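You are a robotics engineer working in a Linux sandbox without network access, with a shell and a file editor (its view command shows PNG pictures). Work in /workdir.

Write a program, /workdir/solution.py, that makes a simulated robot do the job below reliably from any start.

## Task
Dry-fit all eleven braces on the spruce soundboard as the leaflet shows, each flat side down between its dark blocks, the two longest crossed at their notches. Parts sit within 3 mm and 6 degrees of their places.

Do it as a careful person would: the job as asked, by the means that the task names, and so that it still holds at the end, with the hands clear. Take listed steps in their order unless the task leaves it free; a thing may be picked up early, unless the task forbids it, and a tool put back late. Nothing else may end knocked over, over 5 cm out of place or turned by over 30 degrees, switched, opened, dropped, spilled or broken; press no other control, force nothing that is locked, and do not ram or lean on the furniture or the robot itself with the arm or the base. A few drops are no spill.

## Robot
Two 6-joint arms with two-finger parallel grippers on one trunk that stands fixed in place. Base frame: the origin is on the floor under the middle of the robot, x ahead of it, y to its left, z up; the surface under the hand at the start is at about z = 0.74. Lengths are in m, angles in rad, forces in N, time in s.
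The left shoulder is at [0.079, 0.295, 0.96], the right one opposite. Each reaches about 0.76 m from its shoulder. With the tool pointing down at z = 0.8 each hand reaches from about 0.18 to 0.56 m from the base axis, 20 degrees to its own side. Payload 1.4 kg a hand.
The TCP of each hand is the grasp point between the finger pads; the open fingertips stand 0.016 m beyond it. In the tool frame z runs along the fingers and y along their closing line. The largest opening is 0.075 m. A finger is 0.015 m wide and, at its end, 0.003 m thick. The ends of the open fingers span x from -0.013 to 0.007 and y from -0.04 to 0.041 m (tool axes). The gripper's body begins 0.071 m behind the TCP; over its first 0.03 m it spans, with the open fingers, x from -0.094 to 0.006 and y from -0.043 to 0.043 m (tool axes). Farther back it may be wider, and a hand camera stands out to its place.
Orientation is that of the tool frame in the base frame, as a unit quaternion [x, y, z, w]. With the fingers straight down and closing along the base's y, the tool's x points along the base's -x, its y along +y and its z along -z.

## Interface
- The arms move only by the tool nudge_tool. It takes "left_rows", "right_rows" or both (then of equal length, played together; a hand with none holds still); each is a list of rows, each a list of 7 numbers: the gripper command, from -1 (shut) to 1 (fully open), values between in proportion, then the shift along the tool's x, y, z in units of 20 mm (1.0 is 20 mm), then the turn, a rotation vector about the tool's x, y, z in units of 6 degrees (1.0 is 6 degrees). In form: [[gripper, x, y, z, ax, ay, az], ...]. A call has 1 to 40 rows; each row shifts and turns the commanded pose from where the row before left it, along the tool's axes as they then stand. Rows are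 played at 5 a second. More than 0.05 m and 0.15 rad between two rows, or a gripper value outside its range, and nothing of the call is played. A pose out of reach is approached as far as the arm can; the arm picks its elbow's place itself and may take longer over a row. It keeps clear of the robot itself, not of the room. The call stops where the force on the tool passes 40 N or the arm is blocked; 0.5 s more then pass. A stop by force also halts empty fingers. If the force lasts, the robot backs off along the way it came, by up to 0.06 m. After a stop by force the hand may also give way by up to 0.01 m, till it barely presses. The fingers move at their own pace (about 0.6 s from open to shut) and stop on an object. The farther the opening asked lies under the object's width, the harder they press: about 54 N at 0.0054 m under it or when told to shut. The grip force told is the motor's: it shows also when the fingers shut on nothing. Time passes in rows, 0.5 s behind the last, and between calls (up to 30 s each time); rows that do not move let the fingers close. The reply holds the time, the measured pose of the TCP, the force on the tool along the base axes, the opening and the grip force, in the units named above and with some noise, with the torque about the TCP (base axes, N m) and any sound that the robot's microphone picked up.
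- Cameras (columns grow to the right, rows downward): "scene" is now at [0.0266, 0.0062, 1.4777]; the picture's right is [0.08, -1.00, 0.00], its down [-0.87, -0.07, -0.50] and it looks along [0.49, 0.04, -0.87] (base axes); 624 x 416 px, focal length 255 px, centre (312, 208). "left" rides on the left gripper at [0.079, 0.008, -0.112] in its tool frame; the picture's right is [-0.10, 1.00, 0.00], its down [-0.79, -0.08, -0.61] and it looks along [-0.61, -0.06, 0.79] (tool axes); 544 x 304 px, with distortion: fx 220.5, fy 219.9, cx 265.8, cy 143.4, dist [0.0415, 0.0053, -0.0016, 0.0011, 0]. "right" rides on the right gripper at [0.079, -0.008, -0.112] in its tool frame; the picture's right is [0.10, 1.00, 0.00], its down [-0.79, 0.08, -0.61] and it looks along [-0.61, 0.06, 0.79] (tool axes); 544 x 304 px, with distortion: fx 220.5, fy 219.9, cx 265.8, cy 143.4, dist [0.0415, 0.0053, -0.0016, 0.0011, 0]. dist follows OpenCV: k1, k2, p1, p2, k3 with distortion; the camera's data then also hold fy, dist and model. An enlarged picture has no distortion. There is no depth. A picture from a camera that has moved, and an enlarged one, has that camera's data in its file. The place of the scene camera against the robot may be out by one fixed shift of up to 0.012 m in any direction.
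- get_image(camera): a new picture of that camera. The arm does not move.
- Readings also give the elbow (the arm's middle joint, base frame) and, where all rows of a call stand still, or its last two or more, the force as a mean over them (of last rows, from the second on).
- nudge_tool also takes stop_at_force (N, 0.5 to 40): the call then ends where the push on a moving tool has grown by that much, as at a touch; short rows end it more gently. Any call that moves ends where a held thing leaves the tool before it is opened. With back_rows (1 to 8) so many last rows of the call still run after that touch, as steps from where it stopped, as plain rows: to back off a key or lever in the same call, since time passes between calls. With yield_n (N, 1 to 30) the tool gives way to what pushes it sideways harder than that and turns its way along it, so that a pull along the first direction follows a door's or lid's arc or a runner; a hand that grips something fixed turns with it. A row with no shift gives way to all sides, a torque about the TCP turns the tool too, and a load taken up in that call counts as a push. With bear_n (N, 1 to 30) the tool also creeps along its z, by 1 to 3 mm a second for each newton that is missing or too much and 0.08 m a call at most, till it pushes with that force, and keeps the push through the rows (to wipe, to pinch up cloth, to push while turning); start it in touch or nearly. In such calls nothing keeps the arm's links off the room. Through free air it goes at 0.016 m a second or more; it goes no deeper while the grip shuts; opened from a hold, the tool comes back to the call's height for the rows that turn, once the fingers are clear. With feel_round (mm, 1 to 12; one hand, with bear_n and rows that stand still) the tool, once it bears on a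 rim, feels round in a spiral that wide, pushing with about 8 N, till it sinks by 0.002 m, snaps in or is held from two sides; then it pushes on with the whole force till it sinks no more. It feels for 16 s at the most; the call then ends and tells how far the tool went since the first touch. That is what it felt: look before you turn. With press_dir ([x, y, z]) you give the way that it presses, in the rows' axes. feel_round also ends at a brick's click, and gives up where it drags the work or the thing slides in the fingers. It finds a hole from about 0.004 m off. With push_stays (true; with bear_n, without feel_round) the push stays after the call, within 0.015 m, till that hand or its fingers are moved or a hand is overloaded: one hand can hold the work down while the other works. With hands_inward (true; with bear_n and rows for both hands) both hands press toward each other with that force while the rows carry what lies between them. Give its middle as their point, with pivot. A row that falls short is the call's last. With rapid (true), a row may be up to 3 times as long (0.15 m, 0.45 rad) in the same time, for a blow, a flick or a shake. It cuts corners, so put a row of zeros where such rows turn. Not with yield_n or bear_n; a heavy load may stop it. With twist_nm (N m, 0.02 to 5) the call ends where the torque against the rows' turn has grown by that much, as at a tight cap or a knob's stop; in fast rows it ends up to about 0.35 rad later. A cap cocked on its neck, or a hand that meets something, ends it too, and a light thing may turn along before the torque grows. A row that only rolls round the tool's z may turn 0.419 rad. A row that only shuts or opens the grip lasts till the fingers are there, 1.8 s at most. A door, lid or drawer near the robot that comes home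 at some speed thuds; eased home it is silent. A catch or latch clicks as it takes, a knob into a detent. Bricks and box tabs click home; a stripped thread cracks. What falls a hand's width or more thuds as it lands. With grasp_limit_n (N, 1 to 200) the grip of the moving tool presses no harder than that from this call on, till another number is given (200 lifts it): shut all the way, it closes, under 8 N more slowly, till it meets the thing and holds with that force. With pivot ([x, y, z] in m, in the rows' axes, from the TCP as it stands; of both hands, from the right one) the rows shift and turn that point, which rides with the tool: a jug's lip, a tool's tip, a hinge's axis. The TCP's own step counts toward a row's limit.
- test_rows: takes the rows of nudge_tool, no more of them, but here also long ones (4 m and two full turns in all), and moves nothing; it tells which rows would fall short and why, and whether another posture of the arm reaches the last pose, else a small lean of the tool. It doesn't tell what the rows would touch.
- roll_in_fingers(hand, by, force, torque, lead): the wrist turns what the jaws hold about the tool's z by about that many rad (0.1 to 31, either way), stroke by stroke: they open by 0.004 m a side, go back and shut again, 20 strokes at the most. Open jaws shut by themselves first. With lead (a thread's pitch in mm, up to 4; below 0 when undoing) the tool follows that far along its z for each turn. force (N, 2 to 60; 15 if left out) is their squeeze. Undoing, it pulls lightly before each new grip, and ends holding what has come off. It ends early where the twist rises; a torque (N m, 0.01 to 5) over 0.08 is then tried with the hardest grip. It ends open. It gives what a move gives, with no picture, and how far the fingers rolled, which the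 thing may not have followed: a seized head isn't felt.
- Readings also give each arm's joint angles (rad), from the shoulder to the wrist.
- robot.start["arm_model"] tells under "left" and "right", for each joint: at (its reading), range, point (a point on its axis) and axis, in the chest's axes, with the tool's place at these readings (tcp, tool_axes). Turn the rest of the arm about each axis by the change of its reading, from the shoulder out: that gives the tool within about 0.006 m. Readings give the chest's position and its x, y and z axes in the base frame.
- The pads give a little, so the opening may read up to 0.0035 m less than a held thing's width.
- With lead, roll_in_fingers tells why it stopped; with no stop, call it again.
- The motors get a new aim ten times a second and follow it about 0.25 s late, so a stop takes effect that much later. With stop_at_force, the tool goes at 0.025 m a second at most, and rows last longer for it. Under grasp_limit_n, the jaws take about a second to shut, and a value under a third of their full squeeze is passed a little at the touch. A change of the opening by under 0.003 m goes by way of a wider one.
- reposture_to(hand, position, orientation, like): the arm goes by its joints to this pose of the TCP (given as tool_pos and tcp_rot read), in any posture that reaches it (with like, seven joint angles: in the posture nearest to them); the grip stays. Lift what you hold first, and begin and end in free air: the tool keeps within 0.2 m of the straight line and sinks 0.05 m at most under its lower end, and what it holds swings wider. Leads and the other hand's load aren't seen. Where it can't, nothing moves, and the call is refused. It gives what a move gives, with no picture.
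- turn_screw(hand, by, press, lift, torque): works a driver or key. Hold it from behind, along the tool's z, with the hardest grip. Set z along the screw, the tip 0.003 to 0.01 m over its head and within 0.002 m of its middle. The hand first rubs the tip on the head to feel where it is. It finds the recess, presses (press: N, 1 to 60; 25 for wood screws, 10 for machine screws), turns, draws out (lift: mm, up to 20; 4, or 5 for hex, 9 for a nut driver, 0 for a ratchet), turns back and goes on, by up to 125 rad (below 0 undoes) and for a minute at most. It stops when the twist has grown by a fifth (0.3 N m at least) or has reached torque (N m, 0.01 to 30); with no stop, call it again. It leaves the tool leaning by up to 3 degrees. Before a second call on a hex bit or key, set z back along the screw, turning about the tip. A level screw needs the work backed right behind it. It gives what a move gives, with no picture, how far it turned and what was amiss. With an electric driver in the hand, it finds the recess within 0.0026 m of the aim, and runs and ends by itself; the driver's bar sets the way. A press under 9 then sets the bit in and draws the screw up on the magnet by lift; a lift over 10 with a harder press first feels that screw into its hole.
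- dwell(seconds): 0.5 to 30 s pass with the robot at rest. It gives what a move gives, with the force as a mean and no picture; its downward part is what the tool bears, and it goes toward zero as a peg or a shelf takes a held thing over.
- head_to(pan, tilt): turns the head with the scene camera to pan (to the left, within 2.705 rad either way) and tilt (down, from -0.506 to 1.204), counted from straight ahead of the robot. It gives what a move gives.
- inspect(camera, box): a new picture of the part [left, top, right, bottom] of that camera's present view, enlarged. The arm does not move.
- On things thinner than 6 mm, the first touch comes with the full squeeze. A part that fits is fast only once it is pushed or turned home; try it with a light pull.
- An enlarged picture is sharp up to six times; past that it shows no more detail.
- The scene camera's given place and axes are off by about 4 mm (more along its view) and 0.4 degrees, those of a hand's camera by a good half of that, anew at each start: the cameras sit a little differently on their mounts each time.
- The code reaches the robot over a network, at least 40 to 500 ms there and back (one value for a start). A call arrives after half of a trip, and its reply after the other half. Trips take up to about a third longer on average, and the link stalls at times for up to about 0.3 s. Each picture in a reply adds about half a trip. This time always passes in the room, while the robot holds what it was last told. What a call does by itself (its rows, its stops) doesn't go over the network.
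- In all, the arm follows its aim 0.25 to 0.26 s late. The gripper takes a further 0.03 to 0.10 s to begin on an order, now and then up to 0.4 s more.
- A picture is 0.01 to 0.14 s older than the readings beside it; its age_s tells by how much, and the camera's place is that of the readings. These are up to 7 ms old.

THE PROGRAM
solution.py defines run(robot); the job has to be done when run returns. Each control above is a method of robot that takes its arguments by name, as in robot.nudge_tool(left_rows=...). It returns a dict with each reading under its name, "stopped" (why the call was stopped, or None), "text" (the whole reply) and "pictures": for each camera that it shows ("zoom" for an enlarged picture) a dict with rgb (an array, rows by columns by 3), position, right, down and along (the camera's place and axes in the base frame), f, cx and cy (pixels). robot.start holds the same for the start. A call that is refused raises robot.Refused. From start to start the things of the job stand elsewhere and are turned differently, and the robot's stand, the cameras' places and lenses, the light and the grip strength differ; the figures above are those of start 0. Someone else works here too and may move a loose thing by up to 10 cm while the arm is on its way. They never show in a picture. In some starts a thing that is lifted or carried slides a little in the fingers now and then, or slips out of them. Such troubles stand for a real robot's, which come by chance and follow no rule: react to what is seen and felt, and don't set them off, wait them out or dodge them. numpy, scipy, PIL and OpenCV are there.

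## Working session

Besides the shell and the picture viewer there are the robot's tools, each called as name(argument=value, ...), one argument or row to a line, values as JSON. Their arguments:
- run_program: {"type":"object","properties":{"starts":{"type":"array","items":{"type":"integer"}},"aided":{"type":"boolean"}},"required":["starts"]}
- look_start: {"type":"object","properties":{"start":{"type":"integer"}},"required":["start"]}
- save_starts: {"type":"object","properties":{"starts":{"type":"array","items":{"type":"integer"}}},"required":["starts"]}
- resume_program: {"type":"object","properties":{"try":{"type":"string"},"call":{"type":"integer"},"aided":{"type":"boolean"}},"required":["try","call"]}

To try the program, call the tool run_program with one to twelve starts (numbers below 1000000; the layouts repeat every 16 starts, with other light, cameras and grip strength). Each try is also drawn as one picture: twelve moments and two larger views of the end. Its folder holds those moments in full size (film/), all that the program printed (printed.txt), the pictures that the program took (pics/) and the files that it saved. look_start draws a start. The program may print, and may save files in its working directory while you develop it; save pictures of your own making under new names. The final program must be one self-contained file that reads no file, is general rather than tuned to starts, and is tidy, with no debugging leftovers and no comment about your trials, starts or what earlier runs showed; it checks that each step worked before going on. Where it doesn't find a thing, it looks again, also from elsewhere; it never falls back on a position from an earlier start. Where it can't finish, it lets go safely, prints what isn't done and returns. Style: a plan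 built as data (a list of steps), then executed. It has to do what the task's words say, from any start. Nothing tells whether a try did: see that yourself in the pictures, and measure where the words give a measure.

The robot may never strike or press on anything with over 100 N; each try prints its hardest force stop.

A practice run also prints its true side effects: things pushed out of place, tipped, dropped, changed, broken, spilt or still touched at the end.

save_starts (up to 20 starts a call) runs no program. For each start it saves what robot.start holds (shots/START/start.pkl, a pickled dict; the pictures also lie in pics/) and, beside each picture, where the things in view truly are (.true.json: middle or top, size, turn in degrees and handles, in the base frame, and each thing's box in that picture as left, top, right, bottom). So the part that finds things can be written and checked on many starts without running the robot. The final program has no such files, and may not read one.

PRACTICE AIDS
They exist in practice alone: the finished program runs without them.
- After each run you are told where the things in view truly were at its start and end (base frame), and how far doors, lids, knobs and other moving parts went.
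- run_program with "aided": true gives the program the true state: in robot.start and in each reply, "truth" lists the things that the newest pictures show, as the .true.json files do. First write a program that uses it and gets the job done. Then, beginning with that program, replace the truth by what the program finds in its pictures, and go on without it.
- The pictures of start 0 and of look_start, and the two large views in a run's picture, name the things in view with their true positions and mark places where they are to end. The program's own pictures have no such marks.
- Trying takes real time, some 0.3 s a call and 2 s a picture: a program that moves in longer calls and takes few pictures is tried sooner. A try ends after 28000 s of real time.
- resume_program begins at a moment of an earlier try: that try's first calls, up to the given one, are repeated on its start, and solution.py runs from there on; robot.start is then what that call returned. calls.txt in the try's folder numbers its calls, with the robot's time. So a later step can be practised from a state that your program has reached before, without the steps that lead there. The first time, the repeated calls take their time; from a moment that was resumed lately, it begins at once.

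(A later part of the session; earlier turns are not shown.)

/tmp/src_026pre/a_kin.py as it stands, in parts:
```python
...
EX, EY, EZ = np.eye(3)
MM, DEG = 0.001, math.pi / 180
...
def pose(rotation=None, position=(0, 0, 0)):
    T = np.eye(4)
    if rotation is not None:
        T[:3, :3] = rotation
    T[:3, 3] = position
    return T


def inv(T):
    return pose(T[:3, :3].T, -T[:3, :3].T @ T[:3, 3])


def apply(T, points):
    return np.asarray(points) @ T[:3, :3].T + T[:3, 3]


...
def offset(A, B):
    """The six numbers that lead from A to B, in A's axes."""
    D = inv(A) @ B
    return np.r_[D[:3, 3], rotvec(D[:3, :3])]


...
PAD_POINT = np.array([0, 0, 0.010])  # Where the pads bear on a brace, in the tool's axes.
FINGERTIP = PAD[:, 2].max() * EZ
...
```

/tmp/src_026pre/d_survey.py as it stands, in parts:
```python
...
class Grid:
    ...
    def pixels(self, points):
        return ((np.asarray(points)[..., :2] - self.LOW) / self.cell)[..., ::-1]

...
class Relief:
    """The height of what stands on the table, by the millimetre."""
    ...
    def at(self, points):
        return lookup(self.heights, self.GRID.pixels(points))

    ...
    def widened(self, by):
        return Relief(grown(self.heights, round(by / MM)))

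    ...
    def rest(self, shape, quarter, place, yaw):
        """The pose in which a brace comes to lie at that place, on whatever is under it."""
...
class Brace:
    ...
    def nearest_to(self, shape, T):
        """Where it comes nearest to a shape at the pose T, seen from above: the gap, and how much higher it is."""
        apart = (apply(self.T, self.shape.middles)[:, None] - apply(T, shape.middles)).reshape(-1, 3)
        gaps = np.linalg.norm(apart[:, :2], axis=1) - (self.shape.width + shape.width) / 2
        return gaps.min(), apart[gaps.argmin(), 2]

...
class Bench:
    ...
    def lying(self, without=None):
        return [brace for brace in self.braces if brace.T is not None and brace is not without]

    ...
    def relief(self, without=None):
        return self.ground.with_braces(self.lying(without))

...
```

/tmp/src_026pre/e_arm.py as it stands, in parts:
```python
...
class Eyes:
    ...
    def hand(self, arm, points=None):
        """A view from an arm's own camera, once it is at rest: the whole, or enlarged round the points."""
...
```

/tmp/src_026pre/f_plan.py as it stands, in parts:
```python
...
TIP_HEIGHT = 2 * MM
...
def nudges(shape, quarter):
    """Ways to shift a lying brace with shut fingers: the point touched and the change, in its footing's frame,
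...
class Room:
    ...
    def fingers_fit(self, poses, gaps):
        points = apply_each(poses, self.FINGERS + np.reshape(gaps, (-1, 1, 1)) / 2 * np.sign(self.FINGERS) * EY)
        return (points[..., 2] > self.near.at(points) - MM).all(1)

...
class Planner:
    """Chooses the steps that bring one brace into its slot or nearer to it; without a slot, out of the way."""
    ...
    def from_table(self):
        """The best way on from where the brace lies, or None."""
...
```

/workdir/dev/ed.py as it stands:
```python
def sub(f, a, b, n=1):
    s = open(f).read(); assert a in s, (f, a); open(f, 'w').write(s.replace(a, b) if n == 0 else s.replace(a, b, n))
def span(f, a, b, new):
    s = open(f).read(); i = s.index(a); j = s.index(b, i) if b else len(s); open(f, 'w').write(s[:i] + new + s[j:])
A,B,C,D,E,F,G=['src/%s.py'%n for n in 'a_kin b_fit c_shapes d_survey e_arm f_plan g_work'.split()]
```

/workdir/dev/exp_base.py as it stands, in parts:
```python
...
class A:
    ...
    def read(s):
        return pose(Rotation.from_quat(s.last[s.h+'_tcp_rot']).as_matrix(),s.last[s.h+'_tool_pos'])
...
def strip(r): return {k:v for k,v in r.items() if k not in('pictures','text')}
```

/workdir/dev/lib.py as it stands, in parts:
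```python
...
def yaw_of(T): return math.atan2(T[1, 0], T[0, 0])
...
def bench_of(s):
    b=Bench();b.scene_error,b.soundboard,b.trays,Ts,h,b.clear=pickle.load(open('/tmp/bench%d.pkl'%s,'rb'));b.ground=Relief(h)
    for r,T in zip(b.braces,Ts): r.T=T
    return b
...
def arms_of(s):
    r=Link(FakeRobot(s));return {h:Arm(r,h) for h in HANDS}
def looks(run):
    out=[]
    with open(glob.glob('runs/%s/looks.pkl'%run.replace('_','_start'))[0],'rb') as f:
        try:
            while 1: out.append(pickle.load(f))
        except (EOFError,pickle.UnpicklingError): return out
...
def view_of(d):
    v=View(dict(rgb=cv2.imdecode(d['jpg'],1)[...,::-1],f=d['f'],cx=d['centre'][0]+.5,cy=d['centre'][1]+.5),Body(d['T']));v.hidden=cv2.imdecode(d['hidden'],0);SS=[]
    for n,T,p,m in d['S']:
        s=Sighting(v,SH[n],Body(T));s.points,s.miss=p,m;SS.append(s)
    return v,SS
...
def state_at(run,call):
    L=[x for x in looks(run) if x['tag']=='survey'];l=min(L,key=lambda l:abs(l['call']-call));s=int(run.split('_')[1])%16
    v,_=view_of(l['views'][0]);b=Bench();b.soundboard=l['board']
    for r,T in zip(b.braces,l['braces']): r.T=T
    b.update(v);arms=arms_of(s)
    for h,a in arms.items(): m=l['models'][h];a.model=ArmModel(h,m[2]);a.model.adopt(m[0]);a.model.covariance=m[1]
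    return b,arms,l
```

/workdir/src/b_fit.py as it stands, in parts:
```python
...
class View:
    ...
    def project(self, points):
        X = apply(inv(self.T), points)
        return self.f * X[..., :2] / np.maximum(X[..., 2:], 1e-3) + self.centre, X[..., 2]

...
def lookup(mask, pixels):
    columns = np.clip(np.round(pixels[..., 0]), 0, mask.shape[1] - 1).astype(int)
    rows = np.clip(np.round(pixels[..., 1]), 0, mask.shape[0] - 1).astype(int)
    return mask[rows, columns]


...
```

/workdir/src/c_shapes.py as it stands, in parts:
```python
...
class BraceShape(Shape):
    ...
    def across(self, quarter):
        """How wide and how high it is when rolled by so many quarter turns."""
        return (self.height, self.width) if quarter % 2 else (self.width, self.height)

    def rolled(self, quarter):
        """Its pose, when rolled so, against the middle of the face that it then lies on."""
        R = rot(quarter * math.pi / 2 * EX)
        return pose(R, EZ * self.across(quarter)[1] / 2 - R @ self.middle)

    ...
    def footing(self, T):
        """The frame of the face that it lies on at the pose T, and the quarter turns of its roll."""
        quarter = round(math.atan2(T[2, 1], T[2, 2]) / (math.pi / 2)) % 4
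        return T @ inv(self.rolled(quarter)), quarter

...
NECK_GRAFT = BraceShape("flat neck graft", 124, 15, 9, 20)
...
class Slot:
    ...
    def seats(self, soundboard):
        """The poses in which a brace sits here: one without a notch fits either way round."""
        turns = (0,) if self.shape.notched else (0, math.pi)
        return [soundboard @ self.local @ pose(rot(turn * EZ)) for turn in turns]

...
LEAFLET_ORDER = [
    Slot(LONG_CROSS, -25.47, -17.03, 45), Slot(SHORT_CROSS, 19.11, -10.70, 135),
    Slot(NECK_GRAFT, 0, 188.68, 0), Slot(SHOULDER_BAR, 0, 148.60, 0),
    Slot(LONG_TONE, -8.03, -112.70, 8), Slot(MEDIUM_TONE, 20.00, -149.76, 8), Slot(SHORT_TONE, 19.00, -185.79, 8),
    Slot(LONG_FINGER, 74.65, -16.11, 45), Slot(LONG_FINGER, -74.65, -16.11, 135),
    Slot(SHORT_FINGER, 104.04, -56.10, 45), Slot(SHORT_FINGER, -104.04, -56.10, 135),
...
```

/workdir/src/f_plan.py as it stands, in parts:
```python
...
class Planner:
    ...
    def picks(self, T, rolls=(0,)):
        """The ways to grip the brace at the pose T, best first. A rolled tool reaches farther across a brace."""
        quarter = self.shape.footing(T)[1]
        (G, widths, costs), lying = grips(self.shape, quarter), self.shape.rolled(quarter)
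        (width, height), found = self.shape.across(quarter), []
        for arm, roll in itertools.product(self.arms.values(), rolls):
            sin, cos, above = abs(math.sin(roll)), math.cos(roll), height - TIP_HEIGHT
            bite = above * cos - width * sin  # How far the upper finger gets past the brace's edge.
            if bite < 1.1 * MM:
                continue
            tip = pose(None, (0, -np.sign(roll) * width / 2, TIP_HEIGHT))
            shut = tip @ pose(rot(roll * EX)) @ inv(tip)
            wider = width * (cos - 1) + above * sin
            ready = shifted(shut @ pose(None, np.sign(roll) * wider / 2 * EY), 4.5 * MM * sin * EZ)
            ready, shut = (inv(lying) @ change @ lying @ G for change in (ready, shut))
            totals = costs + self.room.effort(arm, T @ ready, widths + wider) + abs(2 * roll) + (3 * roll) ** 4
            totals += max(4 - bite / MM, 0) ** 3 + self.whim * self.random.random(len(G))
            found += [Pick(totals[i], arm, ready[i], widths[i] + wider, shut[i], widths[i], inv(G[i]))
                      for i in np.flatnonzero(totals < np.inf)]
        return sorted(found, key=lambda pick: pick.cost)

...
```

```bash
cd /workdir && sed -n 172,200p src/c_shapes.py; sed -n 300,335p src/d_survey.py; grep -n '^FINGER\|^PAD\|^PALM' -A3 src/a_kin.py | head -30; python3 - <<'E'
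exec(open('dev/lib.py').read())
L=looks('026_117')
b,arms,_=state_at('026_117',753)
ims=[]
for c in (760,880,907):
    l=[x for x in L if x['call']==c][0]
    v,S=view_of(l['views'][-1]);im=v.rgb.astype('u1')
    T=l['views'][0]['S'][0][1]
    p,_=v.project(T[None,:3,3]);x,y=p[0].astype(int)
    k=6
    crop_=cv2.resize(im[y-45:y+45,x-45:x+45],None,fx=k,fy=k,interpolation=cv2.INTER_CUBIC)
    g=np.array([(a,bb,0) for a in np.arange(-.04,.04,.0005) for bb in np.arange(-.02,.02,.0005)]);P=apply(T,g);h=b.ground.at(P);P[:,2]=h
    sel=h>0.7505
    print(c,np.unique(np.round(h,4)), np.unique(np.round(g[sel][:,0]*1e3)))
    for q in v.project(P[sel])[0]: cv2.circle(crop_,tuple(((q-[x-45,y-45]+.5)*k).astype(int)),1,(0,255,255),-1)
    ims.append(crop_)
cv2.imwrite('dev/a.png',np.hstack(ims)[...,::-1])
E
```

```text
    def edge_strength(colours, lit, crease):
        red, warm = colours[..., 0], warmth(colours)
        return (red[:, 4:-2] - red[:, 2:-4]) / 15 * (warm[:, 6:] > warm[:, :-6] + 0.1)


def pegs(holders):
    """The middles of a tray's pegs, for holders given as (brace, x, y) in mm."""
    return np.array([[x * MM + end * (shape.length / 2 - 9 * MM), y * MM + side * (shape.width / 2 + 3 * MM), 3.5 * MM]
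                     for shape, x, y in holders for end in (-1, 1) for side in (-1, 1)])


def mirrored(half, z=0.0):
    """A closed outline on the soundboard from its one half, given in mm."""
    return np.array([(x, y, z) for x, y in half] + [(-x, y, z) for x, y in half[::-1]]) * MM


BLOCKS, FELT = BlocksShape(), FeltShape()
PEG_PATTERNS = [
    pegs([(LONG_CROSS, 0, -48), (SHOULDER_BAR, 52, 0), (SHORT_FINGER, -115, 0), (LONG_FINGER, -112, 48),
          (LONG_FINGER, -10, 48), (SHORT_TONE, 93, 48)]),
    pegs([(SHORT_CROSS, 0, 48), (LONG_TONE, 62, 0), (SHORT_FINGER, -105, 0), (NECK_GRAFT, -88, -48),
          (MEDIUM_TONE, 81, -48)]),
]
SOUNDBOARD_OUTLINE = mirrored([
    (42, 224), (77, 219), (98, 208), (114, 185), (120, 152), (117, 120), (109, 85), (105, 52), (110, 20), (125, -10),
    (142, -40), (158, -80), (165, -120), (157, -155), (132, -188), (92, -210), (47, -221), (12, -225)])
BRIDGE_PLATE = mirrored([(41, -40), (77, -76)], z=2)
SOUNDHOLE = mirrored([(40 * math.sin(a), 88 + 40 * math.cos(a)) for a in np.linspace(0, math.pi, 13)], z=-2.5)
            if sighting.share() > 0.55:
                for brace in set(self.lying()) - set(self.loose()):
                    brace.T = body.T @ inv(self.soundboard) @ brace.T
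                self.soundboard, self.scene_error = body.T, view.camera.local
                view.camera.information = None
                return True
        return False

    def update_ground(self, view, mat, paper, warm):
        """Builds the relief without the braces, and marks where the table is known to be clear."""
        grid = Relief.GRID
        mat, paper = ((grid.photo(view, mask & (view.hidden == 0), TABLE_Z) > 0.5).astype(np.uint8)
                      for mask in (mat, paper))
        mat = cv2.morphologyEx(mat, cv2.MORPH_OPEN, np.ones((5, 5)))
        paper = cv2.morphologyEx(paper, cv2.MORPH_OPEN, np.ones((9, 9)))
        behind = np.cumsum(np.maximum.accumulate(grown(paper, 5), 0), 0, np.float32) * MM
        self.ground = Relief(TABLE_Z + np.minimum(4 * behind + 0.02, 0.3) * (behind > 0))
        self.ground.add(apply(self.soundboard, SOUNDBOARD_OUTLINE), convex=False)
        for T in self.trays:
            self.ground.add(apply(T, box(-FELT.HALF - FELT.RIM, FELT.HALF + FELT.RIM)))
        boards = (self.ground.heights > TABLE_Z + MM) & (behind == 0)
        _, labels, sizes, _ = cv2.connectedComponentsWithStats(
            cv2.morphologyEx(mat | boards, cv2.MORPH_CLOSE, np.ones((5, 5))))
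        self.clear = (labels == 1 + sizes[1:, cv2.CC_STAT_AREA].argmax()).astype(np.uint8)
        for solid in BLOCKS.solids + [BRIDGE_PLATE]:
            self.ground.add(apply(self.soundboard, solid))
        for T in self.trays:
            patterns = [pattern * [way, way, 1] for pattern in PEG_PATTERNS for way in (1, -1)]
            for peg in max(patterns, key=lambda p: lookup(warm > 0, view.project(apply(T, p))[0]).mean()):
                self.ground.add(apply(T, peg + box((-4, -2, 0), (4, 2, 0)) * MM))

    def wood(self, view, warm, light):
        """A mask of what has the braces' colour, and one of the parts of table and boards that have it too."""
        def region(outline):
            pixels = np.clip(view.project(apply(self.soundboard, outline))[0], -2e4, 2e4)
            return cv2.fillPoly(np.zeros(warm.shape, np.uint8), [np.round(pixels).astype(np.int32)], 1)
155:FINGER = np.array([  # Outline of a pad in the tool's x and z, and the finger's thickness there.
156-    (0.007, -0.068, 0.024), (0.007, -0.030, 0.012), (0.007, -0.014, 0.006), (0.007, 0.0, 0.004),
157-    (0.007, 0.0135, 0.003), (0.005, 0.0155, 0.003), (-0.005, 0.0155, 0.003), (-0.007, 0.0135, 0.003),
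158-    (-0.018, 0.0, 0.004), (-0.029, -0.014, 0.006), (-0.042, -0.030, 0.012), (-0.094, -0.062, 0.024)])
159:PAD = np.insert(FINGER[:, :2], 1, 0, axis=1)
160:PAD_POINT = np.array([0, 0, 0.010])  # Where the pads bear on a brace, in the tool's axes.
161:FINGERTIP = PAD[:, 2].max() * EZ
162-
163-
164-def box(low, high):
--
174:PALM = box((-0.096, -0.047, -0.135), (0.008, 0.047, -0.062))
175-HAND_CAMERA = apply(pose(rot(-0.66 * EY), (0.09, 0, -0.126)), box((-0.014, -0.022, -0.013), (0.014, 0.022, 0.013)))
176-CAMERA_STALK = np.vstack([box((0, -0.016, -0.12), (0.008, 0.016, -0.085)), HAND_CAMERA[:4]])
177-WRIST = box((-0.079, -0.035, -0.2), (-0.009, 0.035, -0.135))
760 [ 0.74  0.75  0.75] [-7. -6. -5. -4. -3. -2. -1.  0.  1.  2. 22. 23. 24. 25. 26. 27. 28. 29. 30. 31.]
880 [ 0.74  0.75  0.75] [-7. -6. -5. -4. -3. -2. -1.  0.  1.  2. 22. 23. 24. 25. 26. 27. 28. 29. 30. 31.]
907 [ 0.74  0.75  0.75] [-7. -6. -5. -4. -3. -2. -1.  0.  1.  2. 22. 23. 24. 25. 26. 27. 28. 29. 30. 31.]
```

View /workdir/dev/a.png

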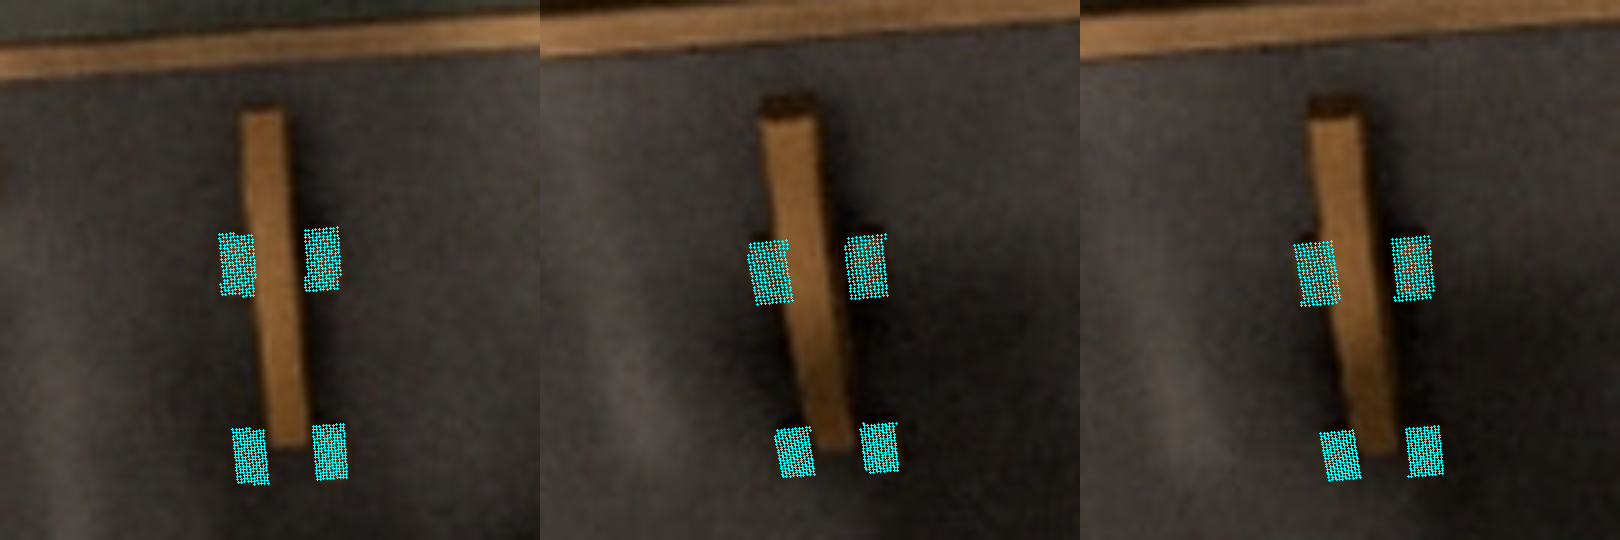

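```bash
cd /workdir && cat dev/t9.py; for f in t10 t11 t12 t20 t21 t22 t23 t24 t30; do echo "--- $f: $(head -3 dev/$f.py | tail -2 | cut -c1-150 | tr '\n' ' ')"; done; cat dev/lib.py | head -70; ls shots
```

```text
exec(open('dev/lib.py').read())
def d(p): 
    G=inv(p.hold);return '%s%+.0f/%.0f%s'%(p.arm.hand[0].upper(),apply(G,PAD_POINT)[0]*1e3,math.asin(-G[0,2]*np.sign(G[0,0]))/DEG+1e-6,'' if np.allclose(G,p.grip) else ' roll%.0f'%(np.linalg.norm(offset(G,p.grip)[3:])/DEG))
for s in map(int,sys.argv[1:]):
    b=bench_of(s);arms=arms_of(s);out=[];t0=time.time();rng=np.random.default_rng(0)
    for k,(slot,br) in enumerate(zip(LEAFLET_ORDER,b.braces)):
        o='%d:'%k
        for n in range(4):
            opt=Planner(arms,b,br,slot,rng).from_table()
            if not opt: o+='NONE';break
            for st in opt.steps:
                if st.action=='pick_up': o+=d(st.details[1])
                if st.action=='hand_over': o+='=HO(%.2f,%.2f)='%tuple(st.details[1][:2,3])+d(st.details[2])
                if st.action=='put_down': br.T=st.details[1];o+='>'
                if st.action=='nudge':
                    ft,q=br.shape.footing(br.T);sh=(st.details[3]-st.details[2])[:3,3];t,c,_=min(nudges(br.shape,q),key=lambda n:np.linalg.norm(apply(ft@n[1],n[0])-apply(st.details[3],FINGERTIP)));br.T=ft@c@br.shape.rolled(q);o+='NUDGE%s tilt%.0f>'%(t*1e3,math.acos(-st.details[2][2,2])/DEG)
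            if opt.cost>3: o+='(%.1f)'%opt.cost
            if st.action=='insert': break
        br.T=slot.seats(b.soundboard)[0];out.append(o)
    print(s,'%.0fs'%(time.time()-t0),' '.join(out))
--- t10: d=pickle.load(open('runs/010_start0/x1.pkl','rb')) n,C,S,res,M=d['right'] 
--- t11: arms=arms_of(0);a=arms['left'] B=[bench_of(s) for s in range(16)] 
--- t12: from scipy.optimize import differential_evolution as de D=pickle.load(open('runs/017_start3/x3.pkl','rb'))+pickle.load(open('runs/017_start4/x3.pkl','rb')) 
--- t20: exec(open('dev/lib.py').read()) from types import SimpleNamespace as NS 
--- t21: exec(open('dev/t20.py').read()) rng=np.random.default_rng(0);R=[] 
--- t22: run,c=sys.argv[1].split(':');l=min((l for l in looks(run) if l['tag']=='survey'),key=lambda l:abs(l['call']-int(c))) v,_=view_of(l['views'][0]);b=Bench();b.soundboard=l['board'] 
--- t23: b=bench_of(8);arms=arms_of(8);rng=np.random.default_rng(0) for k in range(4): b.braces[k].T=LEAFLET_ORDER[k].seats(b.soundboard)[0] 
--- t24: for run in sys.argv[1:]:     L=[l for l in looks(run) if l['tag']=='survey'];l=L[0];t0=time.time() 
--- t30: run,call=sys.argv[1].split(':') b,arms,l=state_at(run,int(call)) 
import pickle,sys,glob,time
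sys.path.insert(0,'dev');from plot import *
for _f in sorted(glob.glob('src/*.py')): exec(compile(open(_f).read(),_f,'exec'))
np.set_printoptions(precision=2,suppress=True,linewidth=170,sign=' ')
def yaw_of(T): return math.atan2(T[1, 0], T[0, 0])
def camT(p): return pose(orthonormal(np.array([p['right'],p['down'],p['along']]).T),p['position'])
def sv(s): return pickle.load(open('runs/%s_start%d/sv.pkl'%('008' if s<8 else '009',s),'rb'))
def draw(SS,k=1):
    im=cv2.resize(SS[0].view.rgb.astype('u1'),None,fx=k,fy=k,interpolation=cv2.INTER_CUBIC)
    for S in SS:
      px=S.view.project(apply(S.body.T,S.points))[0]
      for p,m in zip(px,S.miss): cv2.circle(im,tuple(np.round((p+.5)*k-.5).astype(int).tolist()),1,(0,255,0) if abs(m)<1 else (255,0,0),-1)
    return im[...,::-1]
import json,os
for _f in('dev/a.png','dev/b.png'):
    if os.path.exists(_f): os.remove(_f)
def truth(s):
    th={}
    for t in sv(s)['truth']+[t for c in['scene','left','right'] for t in json.load(open(f'shots/{s}/pics/000_{c}.true.json'))['things']]:
        if not any(u['name']==t['name'] and np.linalg.norm(np.subtract(u['centre'],t['centre']))<.01 for u in th.values()): th[len(th)]=t
    return list(th.values())
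def crop(S,k=3,m=25,size=None):
    S=S if isinstance(S,list) else [S];v=S[0].view
    px=v.project(apply(S[0].body.T,S[0].shape.edges[:,0]))[0];lo=np.clip(px.min(0)-m,0,np.array(v.rgb.shape[1::-1])-30).astype(int);hi=np.maximum(px.max(0)+m,lo+30).astype(int)
    im=v.rgb[lo[1]:hi[1],lo[0]:hi[0]].astype('u1')
    if size: k=min(size[0]/im.shape[1],size[1]/im.shape[0],4)
    im=cv2.resize(im,None,fx=k,fy=k,interpolation=cv2.INTER_CUBIC)
    for s in S:
      for p,e in zip(v.project(apply(s.body.T,s.points))[0],s.miss): cv2.circle(im,tuple(np.round((p-lo+.5)*k-.5).astype(int).tolist()),1,(0,255,0) if abs(e)<1 else (255,0,0),-1)
    return im[...,::-1].copy()
def bench_of(s):
    b=Bench();b.scene_error,b.soundboard,b.trays,Ts,h,b.clear=pickle.load(open('/tmp/bench%d.pkl'%s,'rb'));b.ground=Relief(h)
    for r,T in zip(b.braces,Ts): r.T=T
    return b
class FakeRobot:
    def __init__(s,k): s.start=pickle.load(open('shots/%d/start.pkl'%k,'rb'))
def arms_of(s):
    r=Link(FakeRobot(s));return {h:Arm(r,h) for h in HANDS}
def looks(run):
    out=[]
    with open(glob.glob('runs/%s/looks.pkl'%run.replace('_','_start'))[0],'rb') as f:
        try:
            while 1: out.append(pickle.load(f))
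        except (EOFError,pickle.UnpicklingError): return out
SH={s.shape.name:s.shape for s in LEAFLET_ORDER};SH['blocks']=BLOCKS
def view_of(d):
    v=View(dict(rgb=cv2.imdecode(d['jpg'],1)[...,::-1],f=d['f'],cx=d['centre'][0]+.5,cy=d['centre'][1]+.5),Body(d['T']));v.hidden=cv2.imdecode(d['hidden'],0);SS=[]
    for n,T,p,m in d['S']:
        s=Sighting(v,SH[n],Body(T));s.points,s.miss=p,m;SS.append(s)
    return v,SS
def show(d,k=1):
    v,SS=view_of(d);im=draw(SS,k).copy();c,_=cv2.findContours(cv2.resize(v.hidden,im.shape[1::-1],interpolation=0),cv2.RETR_LIST,cv2.CHAIN_APPROX_NONE);cv2.drawContours(im,c,-1,(255,255,0),1);return im
def state_at(run,call):
    L=[x for x in looks(run) if x['tag']=='survey'];l=min(L,key=lambda l:abs(l['call']-call));s=int(run.split('_')[1])%16
    v,_=view_of(l['views'][0]);b=Bench();b.soundboard=l['board']
    for r,T in zip(b.braces,l['braces']): r.T=T
    b.update(v);arms=arms_of(s)
    for h,a in arms.items(): m=l['models'][h];a.model=ArmModel(h,m[2]);a.model.adopt(m[0]);a.model.covariance=m[1]
    return b,arms,l
0
1
10
11
12
13
14
15
2
3
4
5
6
7
8
9
```

```bash
cd /workdir && cp -r src /tmp/src_026 && sed -n '/^class Brace:/,/def update(/p' src/d_survey.py; ls /tmp/bench*.pkl | wc -l; python3 - <<'E'
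exec(open('dev/lib.py').read())
for s in range(16):
    b=bench_of(s);o=[]
    for r in b.braces:
        T=min(b.trays,key=lambda T:np.linalg.norm((T-r.T)[:2,3]));p=apply(inv(T),r.T[:3,3]);q=r.shape.footing(r.T)[1];dy=(yaw_of(r.T)-yaw_of(T))/DEG%180
        if min(dy,180-dy)>2.5 or r.T[2,3]<.748: o.append('%s(%.0f,%.0f,%.0f%s)'%(''.join(w[0] for w in r.shape.name.split()[:2]),r.T[0,3]*1e3-T[0,3]*1e3,(r.T[1,3]-T[1,3])*1e3*np.sign(T[1,3]),dy,' q%d'%q if q else ''))
    print(s,b.soundboard[:2,3],' '.join(o))
E
```

```text
class Brace:
    """One brace and its pose, which is None while it is held or not found."""

    def __init__(self, shape):
        self.shape, self.T, self.held = shape, None, False
        self.last_place = None
        self.attempts = 0  # To grip it where it now lies.

    def solids(self):
        return [apply(self.T, solid) for solid in self.shape.solids]

    def nearest_to(self, shape, T):
        """Where it comes nearest to a shape at the pose T, seen from above: the gap, and how much higher it is."""
        apart = (apply(self.T, self.shape.middles)[:, None] - apply(T, shape.middles)).reshape(-1, 3)
        gaps = np.linalg.norm(apart[:, :2], axis=1) - (self.shape.width + shape.width) / 2
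        return gaps.min(), apart[gaps.argmin(), 2]

    def lies_on(self, other):
        gap, higher = self.nearest_to(other.shape, other.T)
        lapped = self.shape is SHORT_CROSS and other.shape is LONG_CROSS
        return gap < 0 and higher > (-3 * MM if lapped else 3 * MM)


def resting_body(shape, T, shift=4 * MM, lift=MM):
    """A body for a brace that lies on something: free to slide and turn, less so to rise and tilt."""
    footing, quarter = shape.footing(T)
    spread = [shift, shift, lift, 30 * lift, 2 * lift / shape.length, 2 * shift / shape.length]
    return Body(shape.rolled(quarter), parent=Body(footing, spread))


def seated_body(shape, seat):
    """A body for a brace between its blocks, with the little play that it has there."""
    return Body(seat, [0.6 * MM, 0.25 * MM, 0.1 * MM, 0.02, 0.001, 0.5 * MM / shape.length])


def sits(shape, T, seat):
    """Whether a brace at the pose T stands upright with both ends down between the blocks of a seat."""
    misses = apply(inv(seat) @ T, shape.ends) - shape.ends
    return np.abs(misses).max() < 2.2 * MM and T[2, 2] > math.cos(8 * DEG)


def likeness(sightings):
    """From 0 to 1: how closely a brace's outline was found, with extra weight on each of its ends."""
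    close = np.concatenate([1 / (1 + (s.miss / 0.9) ** 2) for s in sightings])
    along = np.concatenate([s.points[:, 0] for s in sightings]) / (sightings[0].shape.length / 2)
    unseen = 0.3 * (sum(s.in_frame for s in sightings) - len(close))
    whole = (close.sum() + 0.3 * unseen) / (len(close) + unseen + 2)
    ends = [(close[end].sum() + 0.7 * whole) / (end.sum() + 1) for end in (along > 0.999, along < -0.999)]
    return 0.7 * whole + 0.15 * sum(ends)


def evidence(sightings):
    """How many more edge points speak for a fit than against it."""
    return sum((1 / (1 + (s.miss / 0.9) ** 2) - 0.4).sum() for s in sightings)


def on_table(shift, turn):
    """The spread of a thing that can only slide and turn on what it lies on."""
    return [shift, shift, 1e-5, 1e-5, 1e-5, turn]


def find_soundboard(view):
    """The soundboard's rough pose, from the pattern of its blocks."""
    grid = Grid(4 * MM)
    dark = grid.photo(view, blurred(BLOCKS.blobs(view), 4), SOUNDBOARD_Z + BLOCK_HEIGHT / 2)
    ends = np.vstack([apply(slot.local, slot.shape.ends) for slot in LEAFLET_ORDER])
    score, angle = grid.matches(np.minimum(dark, 0.12), ends, np.ones(len(ends)), np.arange(0, 360, 2.5) * DEG)
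    body = Body(grid.peak(score, angle, SOUNDBOARD_Z), on_table(0.05, 0.2))
    hunt([Sighting(view, BLOCKS, body)], body, on_table(4 * MM, 0.02))
    return body.T


def find_trays(view, felt):
    """The poses of the two trays, from a mask of their felt."""
    grid = Grid(4 * MM)
    felt = grid.photo(view, blurred(felt, 4), TRAY_Z)
    border = np.array([(x, y, 0) for x in np.linspace(-1, 1, 7) for y in np.linspace(-1, 1, 4)
                       if 1 in (abs(x), abs(y))])
    margin = np.array([6, 6, 0]) * MM
    points = np.vstack([border * (FELT.HALF - margin), border * (FELT.HALF + margin)])
    score, angle = grid.matches(felt, points, np.repeat([1, -1], len(border)), np.arange(-90, 90, 2) * DEG)
    trays = []
    for _ in range(5):
        body = Body(grid.peak(score, angle, TRAY_Z), on_table(0.01, 0.05))
        score[np.linalg.norm(grid.places(TRAY_Z) - body.T[:3, 3], axis=-1) < 0.12] = -np.inf
        sighting = Sighting(view, FELT, body)
        fit([sighting], [10, 6, 3, 2])
        if sighting.share() > 0.45 and len(trays) < 2:
            trays.append(body.T)
    return trays


def tones(view, spruce):
    """How light and how warm each pixel is against samples of the spruce's colour, and whether it is greenish."""
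    red, green, blue = np.moveaxis(np.log(blurred(view.rgb, 1.2) + 6) - np.log(np.median(spruce, 0) + 6), -1, 0)
    return red, red - blue, blurred(green - (red + blue) / 2, 1.5) > -0.065


def wooden_streaks(wood, explained):
    """The straight runs of unexplained wood in a mask, as pairs of end pixels."""
    depth = cv2.distanceTransform(wood & (1 - explained), cv2.DIST_L2, 5) + 0.01 * explained
    depth[[0, -1]] = depth[:, [0, -1]] = 0
    ridge = (depth > 2.5) & (depth > cv2.dilate(depth, np.ones((5, 5))) - 0.7)
    seeds = np.random.default_rng(0).permutation(np.argwhere(ridge)[:, ::-1].astype(float))
    angles = np.arange(0, 360, 0.75) * DEG
    ways = np.column_stack([np.cos(angles), np.sin(angles)])
    streaks, half = [], len(ways) // 2

    def runs(starts, directions):
        values = lookup(depth, starts[:, None] + directions[:, None] * np.arange(0, 600, 2)[:, None])
        return values * np.cumprod(values > 0, 1) * (np.cumsum(values < 0.5, 1) < 20)

    while len(seeds):
        middle = seeds[:1]
        for _ in range(2):
            way = ways[runs(middle, ways).sum(1).reshape(2, half).sum(0).argmax()]
            across = way[::-1] * [1, -1]
            lanes = middle + np.arange(-4, 5, 2)[:, None] * across
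            ends = np.array([middle[0] + w * (2 * np.nonzero(runs(lanes, w[None]) > 1.5)[1].max() + 2)
                             for w in (way, -way)])
            middle = seeds[[np.linalg.norm(seeds - ends.mean(0), axis=1).argmin()]]
        length, apart = np.linalg.norm(ends[0] - ends[1]), seeds - ends.mean(0)
        used = (np.abs(apart @ way) < length / 2 + 3) & (np.abs(apart @ across) < 6)
        seeds = seeds[~used & (np.linalg.norm(seeds - seeds[0], axis=1) > 8)]
        if length > 30:
            streaks.append(ends)
    return streaks


class Bench:
    """What is known of the things on the table."""

    def __init__(self):
        self.scene_error = None
        self.soundboard = None
        self.trays = []
        self.braces = [Brace(slot.shape) for slot in LEAFLET_ORDER]
        self.ground, self.clear = Relief.level(), None

    def lying(self, without=None):
        return [brace for brace in self.braces if brace.T is not None and brace is not without]

    def missing(self):
        return [brace for brace in self.braces if brace.T is None and not brace.held]

    def relief(self, without=None):
        return self.ground.with_braces(self.lying(without))

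    def blocks_in(self, view, body=None, hidden=None):
        """The sighting of the soundboard's blocks, less what the braces hide of them."""
        return Sighting(view, BLOCKS, body or Body(self.soundboard), Relief.level().with_braces(self.lying()), hidden)

    def seated_in(self, slot):
        """The brace that sits in a slot, or None."""
        return next((brace for brace in self.lying() if brace.shape is slot.shape
                     and any(sits(slot.shape, brace.T, seat) for seat in slot.seats(self.soundboard))), None)

    def empty_slots(self):
        return [slot for slot in LEAFLET_ORDER if not self.seated_in(slot)]

    def seats_near(self, brace):
        seats = [seat for slot in LEAFLET_ORDER if slot.shape is brace.shape for seat in slot.seats(self.soundboard)]
        return [seat for seat in seats
                if np.abs(apply(seat, brace.shape.ends) - apply(brace.T, brace.shape.ends)).max() < 20 * MM]

    def loose(self):
        seated = [self.seated_in(slot) for slot in LEAFLET_ORDER]
        return [brace for brace in self.lying() if brace not in seated]

    def first_to_clear(self, brace, slot):
        """The brace that has to be put aside before this one can go into its slot, or None."""
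        seat = slot.seats(self.soundboard)[0]
        others = [other for other in self.loose() if other is not brace]
        crowd = [other for other in others if other.lies_on(brace)]
        crowd += [other for other in others if other.nearest_to(slot.shape, seat)[0] < 8 * MM]
        if not crowd:
            return None
        return next((other for other in others if other is not crowd[0] and other.lies_on(crowd[0])), crowd[0])

    def spruce_colours(self, view):
        pixels, depths = view.project(apply(self.soundboard, SOUNDBOARD_OUTLINE * 0.9))
        shows = (depths > 0) & view.inside(pixels) & (lookup(view.hidden, pixels) == 0)
        return list(lookup(blurred(view.rgb, 1.2), pixels[shows]))

    def update(self, view):
16
0 [ 0.41  0.04] sc(-13,-55,17) lt(26,136,152) mt(191,-5,120) st(-50,116,89)
1 [ 0.45  0.05] fn(-122,84,84) lt(-4,163,151) mt(56,51,157) st(28,105,152 q3) lf(-119,59,67) sf(-45,8,76)
2 [ 0.46 -0.05] fn(21,30,165) ts(-62,90,179) lt(-111,156,49) mt(71,126,8) st(122,39,177)
3 [ 0.56  0.05] fn(-100,141,79) ts(121,140,11) lt(1,-95,0) mt(49,143,42 q1) st(-138,202,44) sf(-91,-9,61)
4 [ 0.46 -0.01] fn(-96,109,3) mt(136,95,107) st(-162,100,72) lf(-103,71,101) sf(-101,-7,167) sf(-66,-10,30)
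5 [ 0.51  0.1 ] fn(67,90,170) ts(-110,98,171) lt(188,-3,158) mt(-73,119,112) st(268,6,104) lf(-22,35,22) sf(-113,-18,173)
6 [ 0.46  0.1 ] fn(-21,124,92) ts(35,150,3) mt(-129,102,45) st(98,66,113) lf(-18,30,6)
7 [ 0.5   0.05] fn(77,171,65) mt(-89,146,140) st(156,103,113) lf(-5,31,12 q1)
8 [ 0.51 -0.  ] fn(-99,104,82) ts(-9,113,160) lt(-93,-79,180 q3) mt(109,39,25) st(110,0,31) sf(-154,3,162) sf(-100,-15,146)
9 [ 0.41 -0.05] fn(-145,86,47) ts(101,94,86) lt(153,66,158) mt(79,166,22) st(-45,158,36)
10 [ 0.47  0.05] fn(80,122,16) lt(17,-92,0) mt(-100,124,138) st(96,139,111) sf(-131,9,154)
11 [ 0.51 -0.09] sc(-15,-56,11) fn(-71,198,107) ts(-17,156,13) lt(186,5,90) mt(48,110,47) st(-63,96,171) sf(-127,0,174)
12 [ 0.5  -0.05] fn(-127,-101,7) ts(-109,-76,0 q1) mt(-154,76,141 q1) st(-96,110,162)
13 [ 0.46 -0.  ] fn(-148,121,100) lt(124,61,137) mt(19,155,0) st(156,86,170) sf(-104,9,173)
14 [ 0.46  0.1 ] fn(-101,128,29) mt(75,134,144) st(68,160,20) sf(-117,13,28)
15 [ 0.41  0.01] fn(-57,125,173) lt(147,11,3) mt(85,97,58 q1) st(86,92,108) lf(-90,69,31) sf(-25,6,107)
```

```bash
cd /workdir && cat > dev/t40.py <<'E'
exec(open('dev/lib.py').read())
# planner fuzz: python3 dev/t40.py first last
import traceback
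def d(p): 
    G=inv(p.hold);return '%s%+.0f/%.0f%s'%(p.arm.hand[0].upper(),apply(G,PAD_POINT)[0]*1e3,math.asin(-G[0,2]*np.sign(G[0,0]))/DEG+1e-6,'' if np.allclose(G,p.grip) else 'r%.0f'%(np.linalg.norm(offset(G,p.grip)[3:])/DEG))
def case(seed):
    rng=np.random.default_rng(seed);s=seed%16;b=bench_of(s);arms=arms_of(s)
    k=rng.choice(11,p=np.array([1,1,3,2,3,3,3,1,1,1,1])/20)
    for j in range(k): b.braces[j].T=LEAFLET_ORDER[j].seats(b.soundboard)[0]
    br=b.braces[k];tray=min(b.trays,key=lambda T:np.linalg.norm((T-br.T)[:2,3]));rel=b.relief(br)
    while 1:
        p=tray[:3,3]+[rng.uniform(-.17,.22),rng.uniform(-.1,.21)*np.sign(tray[1,3]),0];q=rng.choice(4,p=[.85,.07,.01,.07])
        if br.shape is NECK_GRAFT: q=q//2*2
        T=rel.rest(br.shape,q,p,rng.uniform(0,6.283));P=apply(T,br.shape.middles)
        if any(o.nearest_to(br.shape,T)[0]<.002 for o in b.lying(br)): continue
        if lookup(b.clear,Relief.GRID.pixels(P)).mean()<.97 or b.ground.widened(br.shape.across(q)[0]/2).at(P).max()>.7545: continue
        C=apply(T,br.shape.edges[:,0])
        if (b.ground.at(C)>C[:,2]+.003).any(): continue
        break
    br.T=T;return b,arms,br,LEAFLET_ORDER[k],rng
def go(seed):
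    b,arms,br,slot,rng=case(seed);T=br.T;o='';t0=time.time();r='LONG'
    try:
        for n in range(10):
            opt=Planner(arms,b,br,slot,rng).from_table()
            if not opt: r='NONE';break
            for st in opt.steps:
                if st.action=='pick_up': o+=d(st.details[1])
                if st.action=='hand_over': o+='=HO='+d(st.details[2])
                if st.action=='put_down': br.T=st.details[1];o+='>'
                if st.action=='nudge':
                    ft,q=br.shape.footing(br.T);t,c,_=min(nudges(br.shape,q),key=lambda n:np.linalg.norm(apply(ft@n[1],n[0])-apply(st.details[3],FINGERTIP)));br.T=ft@c@br.shape.rolled(q);f=br.shape.footing(br.T)[0];br.T=b.relief(br).rest(br.shape,q,f[:3,3],yaw_of(f));o+='N'
            if opt.cost>3: o+='(%.0f)'%opt.cost
            if st.action=='insert': r='ok';break
    except Exception: r='EXC';o+=traceback.format_exc()[-300:]
    print(seed,r,''.join(w[0] for w in br.shape.name.split()[:2]),'%.0f %.0f %.0f yaw%.0f q%d'%(*T[:3,3]*1e3,yaw_of(T)/DEG%180,br.shape.footing(T)[1]),'%.0fs'%(time.time()-t0),o,flush=True)
if __name__=='__main__' and sys.argv[0].endswith('t40.py'):
    for seed in (range(int(sys.argv[1]),int(sys.argv[2])) if len(sys.argv)==3 and ',' not in sys.argv[1] else map(int,sys.argv[1].strip(',').split(','))): go(seed)
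E
export OMP_NUM_THREADS=1 OPENBLAS_NUM_THREADS=1; (timeout 560 python3 dev/t40.py 0 200 > /tmp/f0.txt 2>&1 &  timeout 560 python3 dev/t40.py 200 400 > /tmp/f1.txt 2>&1; wait); cat /tmp/f0.txt /tmp/f1.txt | awk '{print $2}' | sort | uniq -c; cat /tmp/f0.txt /tmp/f1.txt | grep -v ' ok ' ; cat /tmp/f0.txt /tmp/f1.txt | grep ' ok .*N'
```

```text
      1 LONG
    399 ok
83 LONG ts 721 437 746 yaw99 q3 17s N(22)N(22)N(22)N(22)N(22)N(22)N(22)N(22)N(22)N(22)
1 ok mt 645 -208 744 yaw112 q3 5s N(5)R+16/37=HO=L-20/37(6)
61 ok lt 680 -541 744 yaw69 q3 7s N(14)N(7)R+29/48=HO=L-14/44(6)
66 ok sf 687 -526 740 yaw50 q0 3s N(5)R+0/37r16
107 ok mt 695 -492 740 yaw80 q0 4s N(9)R-12/48r16
156 ok fn 649 -592 740 yaw79 q0 3s N(5)R+3/48
165 ok lt 713 -336 744 yaw66 q3 5s N(4)R+33/37=HO=L-10/27(5)
172 ok fn 686 -307 746 yaw79 q0 3s N(5)R+10/44
179 ok sf 750 567 740 yaw84 q0 5s N(17)N(6)L+4/48r16>(5)R-4/48
182 ok fn 691 -151 740 yaw98 q0 3s N(13)N(5)R-3/44>L+3/0
188 ok sc 742 -504 740 yaw87 q0 5s N(19)N(14)R+9/27r32(10)
211 ok lt 774 -475 740 yaw38 q0 3s N(6)R-38/48
213 ok st 665 603 740 yaw95 q0 3s N(5)L-6/48
243 ok lt 754 -376 740 yaw70 q0 5s N(14)R+5/27r32(10)
278 ok st 666 550 744 yaw146 q3 3s N(4)L-19/48=HO=R+16/37(6)
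302 ok st 678 367 744 yaw112 q3 6s N(5)L+16/37=HO=R-22/27(5)
307 ok mt 641 -390 750 yaw84 q1 23s N(4)R+8/27r8=HO=L-32/0>(7)R+0/27
339 ok ts 728 560 746 yaw69 q1 5s N(5)L-50/44=HO=R+0/14>(7)L-0/14
```

```bash
cd /workdir && export OMP_NUM_THREADS=1 OPENBLAS_NUM_THREADS=1; (python3 dev/t9.py 0 1 2 3 4 5 6 7 > /tmp/p0a.txt & python3 dev/t9.py 8 9 10 11 12 13 14 15 > /tmp/p0b.txt; wait); python3 - <<'E'
exec(open('dev/ed.py').read())
sub(F,'''            totals += max(4 - bite / MM, 0) ** 3 + self.whim * self.random.random(len(G))
''','''            skimming = ~self.room.fingers_fit(pose(None, -TIP_HEIGHT * EZ) @ T @ G, widths)  # Over a peg, say.
            totals += max(4 - bite / MM, 0) ** 3 + 0.5 * skimming + self.whim * self.random.random(len(G))
''')
E
(python3 dev/t9.py 0 1 2 3 4 5 6 7 > /tmp/p1a.txt & python3 dev/t9.py 8 9 10 11 12 13 14 15 > /tmp/p1b.txt; wait); python3 - <<'E'
A=(open('/tmp/p0a.txt').read()+open('/tmp/p0b.txt').read()).splitlines();B=(open('/tmp/p1a.txt').read()+open('/tmp/p1b.txt').read()).splitlines()
import re
for a,b in zip(A,B):
    x,y=re.split(r' (?=\d+:)',a),re.split(r' (?=\d+:)',b)
    for u,v in zip(x[1:],y[1:]):
        if u!=v: print(x[0],u,'  ->  ',v)
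E
```

```text
2 5s 2:R-7/37   ->   2:R-10/37
3 34s 9:L-7/14>R+4/48   ->   9:L+11/-14>R+4/48
4 6s 9:L+4/-14>R+0/27   ->   9:L+7/27>R+0/27
5 11s 8:L+3/14   ->   8:L+6/0
5 11s 10:L+7/14   ->   10:L+7/37
8 19s 7:L-3/14>R-0/37   ->   7:L+9/-14>R-0/37
8 19s 10:L+4/27   ->   10:L+7/14
10 21s 9:R+0/14>R-4/27   ->   9:R-4/14>R-4/27
11 18s 9:R+0/27   ->   9:R-4/27
12 22s 3:L-61/14=HO(0.42,0.03)=R+6/37(6.6)   ->   3:L-67/14=HO(0.40,0.10)=R+6/37(7.0)
13 5s 9:L+0/14>R+0/27   ->   9:L-7/14>R+0/27
14 5s 9:R-4/14>R+0/37   ->   9:R-7/14>R+0/37
15 21s 7:L+6/-14   ->   7:L-9/-14
15 21s 9:R+4/14   ->   9:R+0/27
```

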